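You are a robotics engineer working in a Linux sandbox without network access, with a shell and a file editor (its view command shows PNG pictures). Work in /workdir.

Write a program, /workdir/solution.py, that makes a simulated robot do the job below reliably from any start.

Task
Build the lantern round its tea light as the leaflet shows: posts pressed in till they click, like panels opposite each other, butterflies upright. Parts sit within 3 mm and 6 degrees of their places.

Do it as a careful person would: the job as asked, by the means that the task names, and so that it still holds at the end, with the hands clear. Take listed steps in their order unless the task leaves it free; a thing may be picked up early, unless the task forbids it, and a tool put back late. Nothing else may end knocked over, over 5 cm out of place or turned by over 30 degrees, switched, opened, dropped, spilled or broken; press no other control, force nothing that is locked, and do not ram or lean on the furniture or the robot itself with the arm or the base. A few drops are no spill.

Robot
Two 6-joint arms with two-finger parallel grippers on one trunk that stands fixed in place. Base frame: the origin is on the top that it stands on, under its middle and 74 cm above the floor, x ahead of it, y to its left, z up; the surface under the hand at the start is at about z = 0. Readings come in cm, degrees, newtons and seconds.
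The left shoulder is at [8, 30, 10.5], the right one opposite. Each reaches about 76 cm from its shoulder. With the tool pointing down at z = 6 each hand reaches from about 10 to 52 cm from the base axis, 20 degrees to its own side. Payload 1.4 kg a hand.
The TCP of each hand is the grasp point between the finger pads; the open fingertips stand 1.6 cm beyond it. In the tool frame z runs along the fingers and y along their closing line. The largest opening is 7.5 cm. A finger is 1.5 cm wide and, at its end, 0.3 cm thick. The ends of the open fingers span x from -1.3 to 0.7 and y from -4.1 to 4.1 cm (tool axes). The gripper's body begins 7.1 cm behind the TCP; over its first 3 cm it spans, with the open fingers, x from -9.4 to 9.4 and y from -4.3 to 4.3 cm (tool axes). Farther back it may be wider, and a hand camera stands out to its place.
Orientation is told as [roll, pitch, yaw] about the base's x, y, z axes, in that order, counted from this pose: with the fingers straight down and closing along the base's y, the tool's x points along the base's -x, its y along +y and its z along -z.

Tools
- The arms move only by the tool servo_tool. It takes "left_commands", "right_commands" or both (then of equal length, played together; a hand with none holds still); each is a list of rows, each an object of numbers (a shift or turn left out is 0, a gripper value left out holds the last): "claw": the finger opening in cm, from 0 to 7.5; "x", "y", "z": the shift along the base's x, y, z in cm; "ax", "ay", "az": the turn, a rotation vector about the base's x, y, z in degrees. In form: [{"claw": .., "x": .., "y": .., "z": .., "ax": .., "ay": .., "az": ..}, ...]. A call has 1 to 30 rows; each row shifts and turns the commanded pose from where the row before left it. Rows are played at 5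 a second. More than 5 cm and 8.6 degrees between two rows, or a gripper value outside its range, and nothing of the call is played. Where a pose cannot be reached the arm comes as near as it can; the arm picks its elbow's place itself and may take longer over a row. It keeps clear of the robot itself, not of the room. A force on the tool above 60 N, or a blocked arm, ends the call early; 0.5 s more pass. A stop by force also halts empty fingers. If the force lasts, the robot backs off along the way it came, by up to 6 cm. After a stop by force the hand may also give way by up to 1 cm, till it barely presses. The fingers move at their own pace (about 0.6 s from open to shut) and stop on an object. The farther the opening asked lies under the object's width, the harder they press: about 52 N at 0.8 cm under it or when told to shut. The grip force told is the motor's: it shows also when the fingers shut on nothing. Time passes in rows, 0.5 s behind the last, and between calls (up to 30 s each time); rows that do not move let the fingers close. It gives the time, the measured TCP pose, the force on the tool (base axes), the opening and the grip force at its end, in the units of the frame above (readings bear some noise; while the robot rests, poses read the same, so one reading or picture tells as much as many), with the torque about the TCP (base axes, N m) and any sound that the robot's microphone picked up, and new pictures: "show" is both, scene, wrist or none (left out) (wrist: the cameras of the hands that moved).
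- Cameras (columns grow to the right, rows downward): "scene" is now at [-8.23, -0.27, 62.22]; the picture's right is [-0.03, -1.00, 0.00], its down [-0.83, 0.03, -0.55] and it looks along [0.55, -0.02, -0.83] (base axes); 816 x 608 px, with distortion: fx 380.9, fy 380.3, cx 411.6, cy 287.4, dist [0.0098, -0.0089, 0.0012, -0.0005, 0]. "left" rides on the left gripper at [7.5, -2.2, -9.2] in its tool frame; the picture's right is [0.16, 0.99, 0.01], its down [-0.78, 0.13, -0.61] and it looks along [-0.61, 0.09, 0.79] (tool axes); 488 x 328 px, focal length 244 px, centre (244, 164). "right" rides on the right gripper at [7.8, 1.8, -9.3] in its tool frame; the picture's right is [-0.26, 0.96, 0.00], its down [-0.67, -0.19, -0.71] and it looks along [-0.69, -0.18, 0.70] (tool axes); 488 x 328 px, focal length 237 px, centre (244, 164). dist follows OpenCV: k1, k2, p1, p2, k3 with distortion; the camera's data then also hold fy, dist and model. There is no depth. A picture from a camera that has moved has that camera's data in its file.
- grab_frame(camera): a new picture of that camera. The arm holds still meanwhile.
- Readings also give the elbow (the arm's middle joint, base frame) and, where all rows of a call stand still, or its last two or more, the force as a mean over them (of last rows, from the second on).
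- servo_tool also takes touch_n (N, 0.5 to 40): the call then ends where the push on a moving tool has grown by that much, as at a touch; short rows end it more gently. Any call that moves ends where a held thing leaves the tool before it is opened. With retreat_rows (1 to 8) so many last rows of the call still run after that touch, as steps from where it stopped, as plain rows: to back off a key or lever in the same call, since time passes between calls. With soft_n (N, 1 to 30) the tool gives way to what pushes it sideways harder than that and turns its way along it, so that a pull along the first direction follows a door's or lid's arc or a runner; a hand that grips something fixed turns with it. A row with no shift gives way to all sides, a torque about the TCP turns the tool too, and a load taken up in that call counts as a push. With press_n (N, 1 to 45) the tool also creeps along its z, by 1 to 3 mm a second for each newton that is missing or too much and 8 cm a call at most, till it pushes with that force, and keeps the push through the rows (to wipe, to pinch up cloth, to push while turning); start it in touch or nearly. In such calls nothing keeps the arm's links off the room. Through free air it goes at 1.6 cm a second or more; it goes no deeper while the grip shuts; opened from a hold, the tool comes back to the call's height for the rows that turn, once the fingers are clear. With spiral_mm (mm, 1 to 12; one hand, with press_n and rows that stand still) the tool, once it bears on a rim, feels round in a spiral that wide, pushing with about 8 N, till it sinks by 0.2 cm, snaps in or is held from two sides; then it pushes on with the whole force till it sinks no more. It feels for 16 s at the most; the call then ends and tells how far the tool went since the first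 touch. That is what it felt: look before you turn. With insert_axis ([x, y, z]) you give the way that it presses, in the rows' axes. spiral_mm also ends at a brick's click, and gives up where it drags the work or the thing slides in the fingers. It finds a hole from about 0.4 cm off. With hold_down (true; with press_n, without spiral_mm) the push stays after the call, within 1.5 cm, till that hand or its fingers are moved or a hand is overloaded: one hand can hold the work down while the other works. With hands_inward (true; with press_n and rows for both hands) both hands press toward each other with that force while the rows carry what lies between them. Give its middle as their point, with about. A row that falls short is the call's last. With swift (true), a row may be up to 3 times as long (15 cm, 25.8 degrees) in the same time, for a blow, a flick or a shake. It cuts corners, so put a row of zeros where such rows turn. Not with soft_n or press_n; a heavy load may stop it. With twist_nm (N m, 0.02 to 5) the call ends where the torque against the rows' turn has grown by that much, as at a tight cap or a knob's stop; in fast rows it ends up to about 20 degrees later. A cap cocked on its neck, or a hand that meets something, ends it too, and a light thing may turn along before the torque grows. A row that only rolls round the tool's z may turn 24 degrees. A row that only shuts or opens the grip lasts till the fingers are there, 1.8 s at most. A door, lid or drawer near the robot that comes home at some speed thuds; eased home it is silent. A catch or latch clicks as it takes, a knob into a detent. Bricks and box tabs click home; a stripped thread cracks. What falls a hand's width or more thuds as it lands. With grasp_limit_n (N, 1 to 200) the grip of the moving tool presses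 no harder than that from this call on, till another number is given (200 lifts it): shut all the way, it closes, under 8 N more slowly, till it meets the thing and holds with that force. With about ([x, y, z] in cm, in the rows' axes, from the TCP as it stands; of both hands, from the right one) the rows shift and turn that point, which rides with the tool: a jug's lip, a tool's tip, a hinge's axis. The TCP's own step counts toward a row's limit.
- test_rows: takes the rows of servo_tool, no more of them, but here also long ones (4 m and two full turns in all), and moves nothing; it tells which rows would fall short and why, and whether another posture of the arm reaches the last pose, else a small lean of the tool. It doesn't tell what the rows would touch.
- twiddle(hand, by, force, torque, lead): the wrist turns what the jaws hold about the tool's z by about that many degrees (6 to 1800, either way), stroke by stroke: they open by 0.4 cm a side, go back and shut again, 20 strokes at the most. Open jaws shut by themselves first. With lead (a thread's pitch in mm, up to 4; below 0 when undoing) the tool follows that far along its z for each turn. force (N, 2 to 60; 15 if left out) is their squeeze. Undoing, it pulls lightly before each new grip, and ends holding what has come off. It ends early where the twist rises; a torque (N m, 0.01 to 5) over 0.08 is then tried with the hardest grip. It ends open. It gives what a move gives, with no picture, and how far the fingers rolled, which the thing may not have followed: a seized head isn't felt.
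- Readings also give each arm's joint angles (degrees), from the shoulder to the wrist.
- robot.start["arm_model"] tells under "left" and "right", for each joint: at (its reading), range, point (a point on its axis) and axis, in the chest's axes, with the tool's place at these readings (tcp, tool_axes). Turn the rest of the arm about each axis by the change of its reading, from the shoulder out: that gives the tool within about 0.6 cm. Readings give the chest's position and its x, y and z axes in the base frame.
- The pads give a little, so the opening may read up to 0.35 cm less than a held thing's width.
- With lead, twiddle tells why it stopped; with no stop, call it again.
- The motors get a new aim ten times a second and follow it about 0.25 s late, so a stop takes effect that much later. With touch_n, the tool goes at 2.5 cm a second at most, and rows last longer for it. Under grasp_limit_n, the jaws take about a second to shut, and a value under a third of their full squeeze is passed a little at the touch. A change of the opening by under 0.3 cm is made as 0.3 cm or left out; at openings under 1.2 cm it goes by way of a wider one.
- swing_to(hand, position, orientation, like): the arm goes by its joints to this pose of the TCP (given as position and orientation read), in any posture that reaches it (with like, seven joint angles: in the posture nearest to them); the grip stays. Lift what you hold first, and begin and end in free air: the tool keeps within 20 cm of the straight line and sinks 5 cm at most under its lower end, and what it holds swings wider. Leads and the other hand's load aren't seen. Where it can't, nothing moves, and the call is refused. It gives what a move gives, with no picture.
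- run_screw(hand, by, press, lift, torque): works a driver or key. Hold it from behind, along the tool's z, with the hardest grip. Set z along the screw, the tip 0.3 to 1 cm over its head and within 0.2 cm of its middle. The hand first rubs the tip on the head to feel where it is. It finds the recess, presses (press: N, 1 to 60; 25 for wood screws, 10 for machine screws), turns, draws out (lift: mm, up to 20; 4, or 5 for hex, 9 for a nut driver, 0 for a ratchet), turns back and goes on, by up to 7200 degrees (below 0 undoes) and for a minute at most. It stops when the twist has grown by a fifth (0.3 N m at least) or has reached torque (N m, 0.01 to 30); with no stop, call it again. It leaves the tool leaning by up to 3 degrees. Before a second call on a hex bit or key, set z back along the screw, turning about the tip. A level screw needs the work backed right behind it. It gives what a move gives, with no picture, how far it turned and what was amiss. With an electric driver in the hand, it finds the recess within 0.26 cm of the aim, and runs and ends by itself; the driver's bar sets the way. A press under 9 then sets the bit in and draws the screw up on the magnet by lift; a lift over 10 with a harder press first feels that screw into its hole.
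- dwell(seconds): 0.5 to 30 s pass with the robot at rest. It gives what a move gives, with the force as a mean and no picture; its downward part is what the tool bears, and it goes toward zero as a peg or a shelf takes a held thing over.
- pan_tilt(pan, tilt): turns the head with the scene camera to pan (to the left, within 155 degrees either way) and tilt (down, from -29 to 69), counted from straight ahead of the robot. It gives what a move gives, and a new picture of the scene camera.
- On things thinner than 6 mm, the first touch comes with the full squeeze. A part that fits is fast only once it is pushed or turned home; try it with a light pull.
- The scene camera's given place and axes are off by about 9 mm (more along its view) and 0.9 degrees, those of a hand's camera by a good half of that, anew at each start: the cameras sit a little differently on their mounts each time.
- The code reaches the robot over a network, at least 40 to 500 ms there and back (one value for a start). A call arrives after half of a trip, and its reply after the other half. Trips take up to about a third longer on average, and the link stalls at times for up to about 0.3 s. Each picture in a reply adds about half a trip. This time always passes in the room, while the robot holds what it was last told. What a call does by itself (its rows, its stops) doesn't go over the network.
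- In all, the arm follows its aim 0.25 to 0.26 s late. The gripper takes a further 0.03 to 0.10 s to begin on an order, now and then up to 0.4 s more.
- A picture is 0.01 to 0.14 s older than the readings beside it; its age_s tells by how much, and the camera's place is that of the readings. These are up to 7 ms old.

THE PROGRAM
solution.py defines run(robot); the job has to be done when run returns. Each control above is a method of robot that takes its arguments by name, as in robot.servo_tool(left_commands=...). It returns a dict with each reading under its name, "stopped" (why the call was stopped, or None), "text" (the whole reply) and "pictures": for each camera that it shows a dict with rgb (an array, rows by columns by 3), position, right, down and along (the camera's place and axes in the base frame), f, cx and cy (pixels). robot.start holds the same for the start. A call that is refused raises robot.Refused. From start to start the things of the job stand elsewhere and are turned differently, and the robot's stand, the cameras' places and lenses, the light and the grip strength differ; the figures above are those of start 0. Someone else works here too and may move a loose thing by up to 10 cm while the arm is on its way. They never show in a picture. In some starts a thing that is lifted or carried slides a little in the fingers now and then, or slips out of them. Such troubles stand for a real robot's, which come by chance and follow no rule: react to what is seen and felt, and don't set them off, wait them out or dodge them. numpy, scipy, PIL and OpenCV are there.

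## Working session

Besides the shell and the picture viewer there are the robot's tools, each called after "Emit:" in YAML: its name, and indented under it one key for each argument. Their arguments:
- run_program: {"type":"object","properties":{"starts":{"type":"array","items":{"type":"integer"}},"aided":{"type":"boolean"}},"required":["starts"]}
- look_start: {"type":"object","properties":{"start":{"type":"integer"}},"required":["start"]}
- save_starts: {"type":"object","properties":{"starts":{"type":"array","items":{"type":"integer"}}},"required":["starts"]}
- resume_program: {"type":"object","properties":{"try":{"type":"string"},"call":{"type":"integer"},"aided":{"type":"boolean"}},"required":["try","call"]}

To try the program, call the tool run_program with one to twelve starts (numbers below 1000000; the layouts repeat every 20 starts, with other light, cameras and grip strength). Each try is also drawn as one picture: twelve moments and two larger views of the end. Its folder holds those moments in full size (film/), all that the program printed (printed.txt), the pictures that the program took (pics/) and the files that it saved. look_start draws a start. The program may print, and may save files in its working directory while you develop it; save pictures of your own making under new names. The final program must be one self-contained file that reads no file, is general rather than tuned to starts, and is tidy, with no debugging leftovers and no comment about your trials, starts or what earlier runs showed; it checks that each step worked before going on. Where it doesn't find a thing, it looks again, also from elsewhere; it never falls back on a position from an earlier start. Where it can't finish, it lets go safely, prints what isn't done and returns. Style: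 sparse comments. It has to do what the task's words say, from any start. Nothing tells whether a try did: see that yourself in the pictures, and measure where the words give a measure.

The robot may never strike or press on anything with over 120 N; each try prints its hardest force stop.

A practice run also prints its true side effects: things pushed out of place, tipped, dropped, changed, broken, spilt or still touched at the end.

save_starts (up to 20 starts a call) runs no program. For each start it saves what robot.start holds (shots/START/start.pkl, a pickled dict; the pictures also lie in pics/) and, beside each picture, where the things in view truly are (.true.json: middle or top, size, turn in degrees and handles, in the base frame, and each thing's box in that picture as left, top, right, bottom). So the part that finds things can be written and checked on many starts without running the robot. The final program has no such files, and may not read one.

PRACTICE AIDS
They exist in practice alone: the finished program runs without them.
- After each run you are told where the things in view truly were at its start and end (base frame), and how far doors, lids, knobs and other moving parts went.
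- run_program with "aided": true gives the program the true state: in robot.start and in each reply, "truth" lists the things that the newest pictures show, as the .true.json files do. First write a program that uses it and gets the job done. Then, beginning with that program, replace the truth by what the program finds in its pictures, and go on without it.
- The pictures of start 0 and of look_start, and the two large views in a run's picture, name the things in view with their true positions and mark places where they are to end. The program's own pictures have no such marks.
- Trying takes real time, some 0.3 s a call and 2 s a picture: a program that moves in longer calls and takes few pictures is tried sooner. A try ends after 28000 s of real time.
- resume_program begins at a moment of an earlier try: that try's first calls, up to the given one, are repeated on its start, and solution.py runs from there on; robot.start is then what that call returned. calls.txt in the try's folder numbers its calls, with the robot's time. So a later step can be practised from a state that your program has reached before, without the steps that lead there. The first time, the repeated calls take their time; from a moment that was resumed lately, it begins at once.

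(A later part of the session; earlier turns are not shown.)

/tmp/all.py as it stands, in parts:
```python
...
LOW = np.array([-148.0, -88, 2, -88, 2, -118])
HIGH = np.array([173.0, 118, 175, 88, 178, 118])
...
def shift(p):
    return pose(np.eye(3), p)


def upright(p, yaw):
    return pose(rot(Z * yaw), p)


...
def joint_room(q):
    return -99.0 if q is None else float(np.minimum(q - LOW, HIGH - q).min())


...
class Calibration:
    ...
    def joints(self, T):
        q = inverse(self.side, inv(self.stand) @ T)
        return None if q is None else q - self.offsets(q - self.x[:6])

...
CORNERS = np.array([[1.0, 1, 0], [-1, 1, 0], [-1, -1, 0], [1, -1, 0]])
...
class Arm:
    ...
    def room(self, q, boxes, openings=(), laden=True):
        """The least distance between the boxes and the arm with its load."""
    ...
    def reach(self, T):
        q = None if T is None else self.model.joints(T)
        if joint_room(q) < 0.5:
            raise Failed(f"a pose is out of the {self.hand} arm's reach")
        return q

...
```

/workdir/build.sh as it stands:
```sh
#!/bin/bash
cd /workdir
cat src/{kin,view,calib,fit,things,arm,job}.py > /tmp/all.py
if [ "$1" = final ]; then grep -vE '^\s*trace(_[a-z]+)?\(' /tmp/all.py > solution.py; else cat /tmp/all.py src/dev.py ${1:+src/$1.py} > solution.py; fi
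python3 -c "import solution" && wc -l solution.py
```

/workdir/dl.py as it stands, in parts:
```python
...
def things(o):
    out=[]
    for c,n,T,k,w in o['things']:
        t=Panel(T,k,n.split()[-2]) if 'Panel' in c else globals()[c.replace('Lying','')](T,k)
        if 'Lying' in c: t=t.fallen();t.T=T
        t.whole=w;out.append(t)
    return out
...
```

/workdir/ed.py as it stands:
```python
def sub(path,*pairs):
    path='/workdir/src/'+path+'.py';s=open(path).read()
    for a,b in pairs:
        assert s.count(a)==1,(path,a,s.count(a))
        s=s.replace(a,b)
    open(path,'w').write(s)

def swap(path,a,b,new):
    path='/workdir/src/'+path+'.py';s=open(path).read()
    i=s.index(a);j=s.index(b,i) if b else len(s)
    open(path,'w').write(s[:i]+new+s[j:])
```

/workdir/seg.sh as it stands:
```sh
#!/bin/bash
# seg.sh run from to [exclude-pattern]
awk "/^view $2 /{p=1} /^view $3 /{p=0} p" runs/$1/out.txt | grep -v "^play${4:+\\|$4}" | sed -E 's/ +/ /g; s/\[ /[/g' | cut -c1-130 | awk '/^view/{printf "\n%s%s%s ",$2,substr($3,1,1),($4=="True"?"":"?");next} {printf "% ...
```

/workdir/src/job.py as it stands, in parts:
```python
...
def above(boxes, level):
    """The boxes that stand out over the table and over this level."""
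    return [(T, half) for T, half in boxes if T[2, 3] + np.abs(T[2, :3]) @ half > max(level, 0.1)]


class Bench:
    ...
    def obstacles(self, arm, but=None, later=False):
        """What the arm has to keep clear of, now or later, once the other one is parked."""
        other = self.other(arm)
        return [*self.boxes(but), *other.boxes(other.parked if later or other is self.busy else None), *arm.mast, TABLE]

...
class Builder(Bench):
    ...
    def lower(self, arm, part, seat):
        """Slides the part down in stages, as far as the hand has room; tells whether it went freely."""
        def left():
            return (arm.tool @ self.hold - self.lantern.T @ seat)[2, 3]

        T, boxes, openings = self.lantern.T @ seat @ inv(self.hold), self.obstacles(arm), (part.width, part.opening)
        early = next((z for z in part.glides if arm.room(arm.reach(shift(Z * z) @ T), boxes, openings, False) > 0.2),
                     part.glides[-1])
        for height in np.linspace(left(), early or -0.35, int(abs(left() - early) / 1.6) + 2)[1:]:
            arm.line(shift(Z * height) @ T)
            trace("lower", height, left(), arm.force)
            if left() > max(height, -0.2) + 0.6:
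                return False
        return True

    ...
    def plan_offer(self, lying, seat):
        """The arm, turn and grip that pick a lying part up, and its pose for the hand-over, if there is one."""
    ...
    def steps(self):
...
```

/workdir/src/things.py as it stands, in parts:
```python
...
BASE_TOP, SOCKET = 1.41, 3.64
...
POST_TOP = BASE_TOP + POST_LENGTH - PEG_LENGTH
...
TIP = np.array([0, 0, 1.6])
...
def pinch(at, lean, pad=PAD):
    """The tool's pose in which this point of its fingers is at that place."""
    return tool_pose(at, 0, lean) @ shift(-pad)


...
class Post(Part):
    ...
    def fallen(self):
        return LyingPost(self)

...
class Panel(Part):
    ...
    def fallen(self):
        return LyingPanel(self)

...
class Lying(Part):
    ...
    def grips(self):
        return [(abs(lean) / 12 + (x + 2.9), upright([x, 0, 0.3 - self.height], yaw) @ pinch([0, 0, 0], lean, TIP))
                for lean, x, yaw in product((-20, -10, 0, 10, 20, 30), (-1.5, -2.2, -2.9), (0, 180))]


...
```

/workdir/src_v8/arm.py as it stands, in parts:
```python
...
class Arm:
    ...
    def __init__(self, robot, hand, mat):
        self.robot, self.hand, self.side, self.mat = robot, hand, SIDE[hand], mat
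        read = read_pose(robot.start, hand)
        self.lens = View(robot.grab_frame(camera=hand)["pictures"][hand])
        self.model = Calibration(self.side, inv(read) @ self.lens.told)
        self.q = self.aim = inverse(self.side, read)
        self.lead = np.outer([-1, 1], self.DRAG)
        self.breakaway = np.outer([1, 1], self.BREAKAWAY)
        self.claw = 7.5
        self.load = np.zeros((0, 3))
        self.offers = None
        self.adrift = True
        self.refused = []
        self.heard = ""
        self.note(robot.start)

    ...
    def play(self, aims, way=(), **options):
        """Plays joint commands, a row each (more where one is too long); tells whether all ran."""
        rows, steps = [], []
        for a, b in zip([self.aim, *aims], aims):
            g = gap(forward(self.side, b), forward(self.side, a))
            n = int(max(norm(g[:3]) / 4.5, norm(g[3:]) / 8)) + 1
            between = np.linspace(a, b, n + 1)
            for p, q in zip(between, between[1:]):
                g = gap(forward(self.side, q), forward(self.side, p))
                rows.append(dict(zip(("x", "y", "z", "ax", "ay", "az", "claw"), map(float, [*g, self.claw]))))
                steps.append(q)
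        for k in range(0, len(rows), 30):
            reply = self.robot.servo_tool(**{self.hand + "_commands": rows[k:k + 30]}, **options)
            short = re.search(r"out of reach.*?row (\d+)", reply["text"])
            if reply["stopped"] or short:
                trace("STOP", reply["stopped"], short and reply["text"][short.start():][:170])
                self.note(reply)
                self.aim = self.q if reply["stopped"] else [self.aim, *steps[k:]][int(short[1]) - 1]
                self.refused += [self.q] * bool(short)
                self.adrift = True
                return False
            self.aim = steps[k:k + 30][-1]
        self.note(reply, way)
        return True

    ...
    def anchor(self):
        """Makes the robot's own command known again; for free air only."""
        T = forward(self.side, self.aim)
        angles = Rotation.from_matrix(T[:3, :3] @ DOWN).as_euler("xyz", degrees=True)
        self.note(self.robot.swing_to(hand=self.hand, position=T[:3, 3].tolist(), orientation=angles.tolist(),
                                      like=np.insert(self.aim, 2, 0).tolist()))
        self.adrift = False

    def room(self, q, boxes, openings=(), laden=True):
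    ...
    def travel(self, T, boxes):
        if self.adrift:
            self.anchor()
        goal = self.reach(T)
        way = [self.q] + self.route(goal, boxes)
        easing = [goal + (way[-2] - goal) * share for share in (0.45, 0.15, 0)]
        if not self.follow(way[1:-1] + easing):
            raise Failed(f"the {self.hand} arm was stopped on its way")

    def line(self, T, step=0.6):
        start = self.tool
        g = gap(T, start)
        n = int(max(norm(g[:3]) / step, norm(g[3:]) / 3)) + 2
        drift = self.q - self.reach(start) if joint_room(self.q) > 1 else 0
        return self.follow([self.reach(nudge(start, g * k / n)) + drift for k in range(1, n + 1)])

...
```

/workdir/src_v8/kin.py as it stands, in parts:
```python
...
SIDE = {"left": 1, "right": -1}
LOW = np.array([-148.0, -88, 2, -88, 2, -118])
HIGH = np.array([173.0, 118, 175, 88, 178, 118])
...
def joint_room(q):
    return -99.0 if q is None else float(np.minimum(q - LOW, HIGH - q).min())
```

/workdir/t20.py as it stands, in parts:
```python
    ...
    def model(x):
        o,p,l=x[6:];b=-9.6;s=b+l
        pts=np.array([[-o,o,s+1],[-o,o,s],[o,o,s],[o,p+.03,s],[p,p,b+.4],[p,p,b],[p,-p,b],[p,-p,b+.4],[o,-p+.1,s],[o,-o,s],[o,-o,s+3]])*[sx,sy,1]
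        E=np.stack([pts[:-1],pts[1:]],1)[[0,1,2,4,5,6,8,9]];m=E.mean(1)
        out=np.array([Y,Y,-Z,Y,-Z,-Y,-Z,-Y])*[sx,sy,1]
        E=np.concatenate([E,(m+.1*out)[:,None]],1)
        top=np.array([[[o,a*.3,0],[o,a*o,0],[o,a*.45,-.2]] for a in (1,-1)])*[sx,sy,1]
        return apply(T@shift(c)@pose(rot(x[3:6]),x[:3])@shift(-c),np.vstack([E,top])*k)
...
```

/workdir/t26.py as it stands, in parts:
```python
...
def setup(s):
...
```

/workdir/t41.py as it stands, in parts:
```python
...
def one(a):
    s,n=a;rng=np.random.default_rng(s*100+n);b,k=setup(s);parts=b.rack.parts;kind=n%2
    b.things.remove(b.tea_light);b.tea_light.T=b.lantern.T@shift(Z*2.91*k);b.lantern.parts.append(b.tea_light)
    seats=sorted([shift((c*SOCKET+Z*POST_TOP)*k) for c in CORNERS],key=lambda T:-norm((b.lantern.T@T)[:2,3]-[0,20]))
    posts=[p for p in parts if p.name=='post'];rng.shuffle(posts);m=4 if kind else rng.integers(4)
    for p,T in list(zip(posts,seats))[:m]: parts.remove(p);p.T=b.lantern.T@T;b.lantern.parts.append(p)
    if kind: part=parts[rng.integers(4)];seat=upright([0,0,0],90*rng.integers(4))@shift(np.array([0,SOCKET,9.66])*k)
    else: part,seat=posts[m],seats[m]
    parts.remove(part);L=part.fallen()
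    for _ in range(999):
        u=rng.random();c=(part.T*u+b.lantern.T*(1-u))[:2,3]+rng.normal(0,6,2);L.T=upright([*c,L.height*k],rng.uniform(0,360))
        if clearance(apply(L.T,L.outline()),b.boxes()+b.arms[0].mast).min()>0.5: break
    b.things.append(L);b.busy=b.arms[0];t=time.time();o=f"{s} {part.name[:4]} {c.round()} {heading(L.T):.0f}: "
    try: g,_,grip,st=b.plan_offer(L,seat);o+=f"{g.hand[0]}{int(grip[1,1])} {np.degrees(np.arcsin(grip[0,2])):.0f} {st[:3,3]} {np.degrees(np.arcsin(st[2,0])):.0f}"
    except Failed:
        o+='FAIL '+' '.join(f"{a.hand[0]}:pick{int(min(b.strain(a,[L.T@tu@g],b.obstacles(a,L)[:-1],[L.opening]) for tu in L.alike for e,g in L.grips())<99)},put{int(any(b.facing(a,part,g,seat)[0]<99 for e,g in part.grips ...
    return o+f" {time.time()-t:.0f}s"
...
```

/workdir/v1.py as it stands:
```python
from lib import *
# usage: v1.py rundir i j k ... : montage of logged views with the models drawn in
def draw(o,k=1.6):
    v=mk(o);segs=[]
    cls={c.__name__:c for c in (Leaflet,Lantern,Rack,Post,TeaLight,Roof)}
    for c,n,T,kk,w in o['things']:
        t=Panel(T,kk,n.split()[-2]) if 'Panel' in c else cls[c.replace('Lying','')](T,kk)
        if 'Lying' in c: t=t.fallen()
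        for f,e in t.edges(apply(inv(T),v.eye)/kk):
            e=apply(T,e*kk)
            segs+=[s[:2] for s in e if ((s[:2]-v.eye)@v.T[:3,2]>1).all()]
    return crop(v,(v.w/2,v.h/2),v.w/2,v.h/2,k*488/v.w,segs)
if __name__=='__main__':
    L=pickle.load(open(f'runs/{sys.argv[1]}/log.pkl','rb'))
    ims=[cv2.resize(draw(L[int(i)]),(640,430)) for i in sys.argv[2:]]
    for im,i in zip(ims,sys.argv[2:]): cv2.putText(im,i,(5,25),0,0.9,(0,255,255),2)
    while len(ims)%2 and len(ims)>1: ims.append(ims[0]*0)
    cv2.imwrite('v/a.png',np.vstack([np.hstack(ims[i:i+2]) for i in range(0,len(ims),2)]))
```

View /workdir/v/a.png

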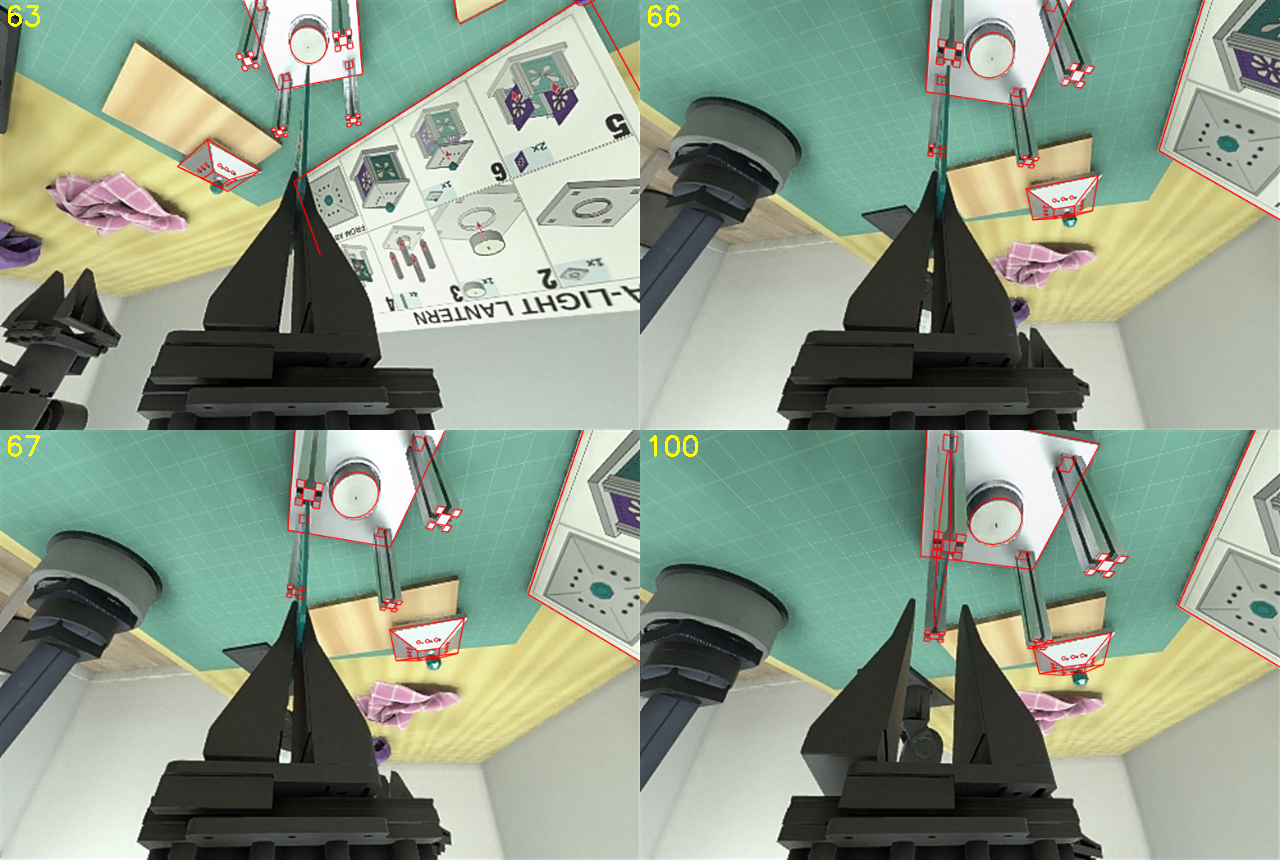

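```bash
cd /workdir && OMP_NUM_THREADS=1 timeout 280 python3 t26.py > /tmp/before.txt; cat > e1.py <<'EOF'
from ed import *
sub('job',
('''            if left() > max(height, -0.2) + 0.6:
                return False
''','''            if left() > max(height, -0.2) + 0.6:
                return left() < part.glides[-1] / 2
'''),
('''tells whether it went freely.''','''tells whether it got far enough.'''))
sub('kin',("LOW = np.array([-148.0, -88, 2, -88, 2, -118])","LOW = np.array([-148.0, -88, 23, -88, 2, -118])"),
('''    return -99.0 if q is None else float(np.minimum(q - LOW, HIGH - q).min())''',
'''    """The degrees left to the nearest limit; those that stretch the elbow gain little reach, and count half."""
    return -99.0 if q is None else float(np.minimum((q - LOW) * [1, 1, 0.5, 1, 1, 1], HIGH - q).min())'''))
sub('arm',("        self.adrift = True\n        self.refused","        self.drift = np.inf\n        self.refused"),
("                self.adrift = True\n","                self.drift = np.inf\n"),
('''            self.aim = steps[k:k + 30][-1]
''','''            self.aim = steps[k:k + 30][-1]
            self.drift += 1
'''),
("        self.adrift = False\n","        self.drift = 0\n"),
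('''"""Makes the robot's own command known again; for free air only."""''','''"""Resets the robot's command, which drifts from aim call by call; for free air only."""'''),
("        if self.adrift:\n","        if self.drift > 20:\n"),
("        drift = self.q - self.reach(start)","        offset = self.q - self.reach(start)"),("g * k / n)) + drift for","g * k / n)) + offset for"))
EOF
python3 e1.py; ./build.sh; OMP_NUM_THREADS=1 timeout 280 python3 t26.py > /tmp/after.txt; grep -o -e '---' /tmp/before.txt | wc -l;  grep -o -e '---' /tmp/after.txt | wc -l; diff /tmp/before.txt /tmp/after.txt | grep -c '^>' ; grep -e '---' /tmp/after.txt
```

```text
2264 solution.py
0
0
4
```

```bash
cd /workdir && ./seg.sh 028_start88 63 78 "landmark\|track" | cut -c1-170; python3 v1.py 028_start88 76 77; cat > t58.py <<'EOF'
from t26 import *
b,k=setup(8);o=pickle.load(open('runs/028_start88/log.pkl','rb'))[77]
b.things=[b.lantern,b.rack,b.roof];b.rack.parts=[p for p in b.rack.parts if p.name!='post']
for c,n,T,kk,w in o['things']:
    if c=='Post' and w=='base': b.lantern.parts.append(Post(T,kk))
    if c=='LyingPost': L=Post(T,kk).fallen();L.T=T;b.things.append(L)
print(L.T);level=L.T[2,3]-L.height+0.3;b.busy=b.arms[1]
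for a in b.arms:
  for yaw in (0,180):
    r=[]
    for lean in (-40,-30,-20,-10,0,10,20,30,40):
        T=L.T@upright([-1.5,0,0.3-L.height],yaw)@pinch([0,0,0],lean,TIP);q=a.model.joints(T)
        r.append('--' if q is None else f"{joint_room(q):.0f}/{a.room(q,above(b.obstacles(a,L),level),[2.8],False):.1f}/{a.room(q,[],[2.8],False):.1f}")
    print(a.hand,yaw,*r)
EOF
python3 t58.py
```

```text
63r spot post 0.94 44 [0.01 0.01 -0. -0. -0. 0.1 ]; PLAN post 1.26 right [-0.37 0. -2.58] 15.0; 
64r spot post 0.54 27 [-0.02 -0.03 0. 0. 0. -0.42]; 
65r at [-0. 0. 0.11 -0.1 -0.06 0.09]; STOP stopped in row 23 (right hand): the held thing left the tool; the commanded pose is now the measured one None; TROUBLE the righ
66r spot post 0.26 12 [-0.68 -0.6 -0. 0. 0. -3.29]; 
67r spot post 0.3 14 [-0.27 0.84 0. 0. -0. 2.33]; 
68l 
69l 
70l 
71l 
72l spot post 0.19 9 [-1.12 -1.15 -0. 0. 0. 52.51]; 
73l spot post 0.28 13 [0.73 1.28 -0. 0. 0. 20.24]; 
74s candidates fallen post [(0.56, 14.0, -20.0), (0.44, 14.0, -24.0), (0.42, 13.0, -26.0), (0.38, 27.0, -31.0)]; 
75r spot fallen post 0.87 89 [0.08 0.25 0.44 1.06 21.5 176.89]; 
76r spot fallen post 0.95 102 [-0.22 0.46 0.23 1.33 -0.69 0.24]; stereo 0.94 0.55 [0.41 0.05 -0.89] [0.33 -0.12 -0.81 -0.75 0.37 -0.33]; 
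77r spot fallen post 0.95 108 [-0.09 -0.26 0.3 -3.69 -47.41 -173.18]; stereo 0.85 0.46 [0.05 0.19 -0.42] [0.04 0.11 -0.3 1.38 -0.41 -0.98]; TROUBLE the fallen post lies w
[[ -0.34   0.94   0.01  14.44]
 [ -0.91  -0.33   0.23 -19.91]
 [  0.22   0.07   0.97   2.19]
 [  0.     0.     0.     1.  ]]
left 0 -- -- -- -- 16/-0.3/17.2 26/-0.3/21.1 34/-0.5/24.1 40/-0.7/25.9 45/-0.7/26.9
left 180 -31/-3.6/25.6 -28/-3.0/24.9 -26/-2.1/24.3 -27/-0.3/23.5 -28/-0.5/22.1 -30/-1.7/19.9 -32/-3.4/17.3 -- --
right 0 7/-4.4/-4.4 -19/-4.5/-4.5 -34/-3.8/-3.8 -42/-2.7/-2.7 -48/-1.2/-1.2 -52/-0.3/0.8 -55/-0.5/2.7 -57/-0.7/4.2 -59/-0.7/5.3
right 180 4/-3.6/3.3 11/-3.0/3.0 17/-2.1/2.3 23/-0.3/1.3 29/-0.5/-0.1 34/-1.7/-1.7 28/-3.6/-3.6 22/-4.9/-4.9 16/-4.0/-4.0
```

View /workdir/v/a.png

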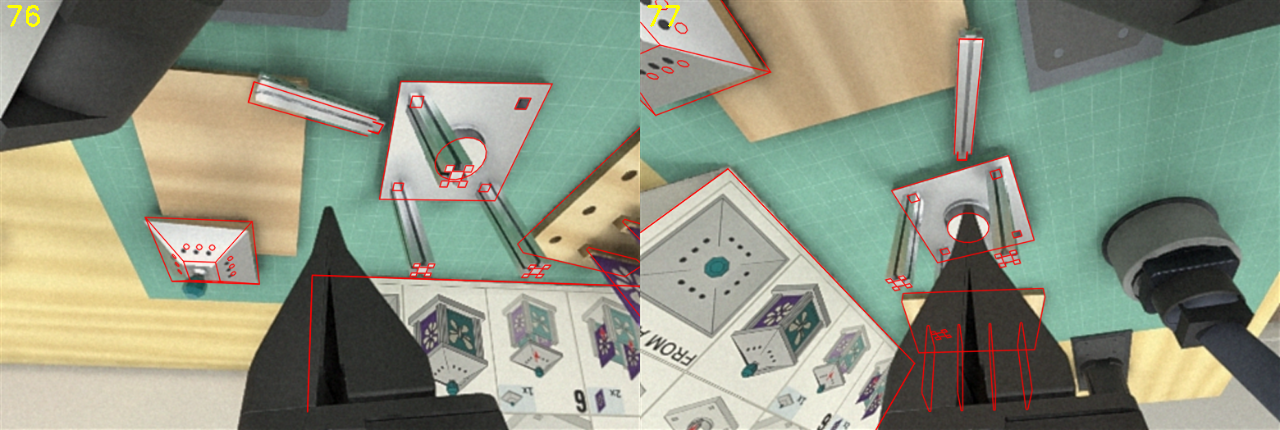

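```bash
cd /workdir && sed -i 's/ {st\[:3,3\]} {np.degrees(np.arcsin(st\[2,0\])):.0f}"/ {st is None}"/; s/print(sum(.FAIL. in r for r in R),len(R))/print(sum("FAIL" in r for r in R),sum("True" in r for r in R),len(R))/' t41.py && OMP_NUM_THREADS=1 timeout 280 python3 t41.py 4 | tail -1; cat > e1.py <<'EOF'
from ed import *
sub('things',("(-1.5, -2.2, -2.9), (0, 180))]","(-2.9, -2.2, -1.5, 0.5, 2.8), (0, 180))]"))
EOF
python3 e1.py; OMP_NUM_THREADS=1 timeout 280 python3 t41.py 4 | tail -12; cat >> t58.py <<'EOF'
r=b.plan_offer(L,shift((CORNERS[3]*SOCKET+Z*POST_TOP)*k));print(r[0].hand,r[2][:3,3],r[3])
EOF
python3 t58.py | tail -1
```

```text
5 8 76
3 purp [ 4. 14.] 75: FAIL l:pick0,put1 r:pick0,put1 1s
8 purp [29. -6.] -14: FAIL l:pick0,put1 r:pick0,put1 1s
2 10 76
right 180 4/-3.6/3.3 11/-3.0/3.0 17/-2.1/2.3 23/-0.3/1.3 29/-0.5/-0.1 34/-1.7/-1.7 28/-3.6/-3.6 22/-4.9/-4.9 16/-4.0/-4.0Traceback (most recent call last):
  File "/workdir/t58.py", line 15, in <module>
    r=b.plan_offer(L,shift((CORNERS[3]*SOCKET+Z*POST_TOP)*k));print(r[0].hand,r[2][:3,3],r[3])
  File "<string>", line 2006, in plan_offer
lib.Failed: the fallen post lies where it cannot be picked up
```

```bash
cd /workdir && for s in 12 14; do awk '/DROPPED purple/{p=1} p' runs/027_start$s/out.txt | grep -B4 "fingers did not" | grep -E "^(at|view|STOP)" | sed -E 's/ +/ /g; s/\[ /[/g' | head -9 | tr '\n' ';'; echo; done
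```

```text
view 133 right True 1078.6;at [-0.28 -0.49 -1.39 -2.52 1.62 -0.11];view 139 right True 1163.4;at [-0.25 -0.45 -1.29 -2.42 1.56 -0.13];view 145 right True 1248.7;at [-0.22 -0.36 -1.52 -1.65 1.01 0.24];view 151 right True 1327.8;at [-0.2 -0.13 -1.55 -1.52 0.75 0.44];view 157 right True 1409.3;
view 185 left True 1976.6;at [-0.11 0. -0.09 -0.62 -0.85 0.5 ];view 191 left True 2046.0;at [-0.12 0.02 -0.1 -0.19 -0.74 0.3 ];view 197 left True 2112.8;at [-0.11 -0.05 -0.09 -0.58 -0.4 0.28];view 203 left True 2184.9;at [-0.14 -0.01 -0.09 -0.23 -0.22 0.15];view 209 left True 2254.6;
```

```bash
cd /workdir && ./build.sh && rm -rf src_v8 && cp -r src src_v8
```

```text
2264 solution.py
```

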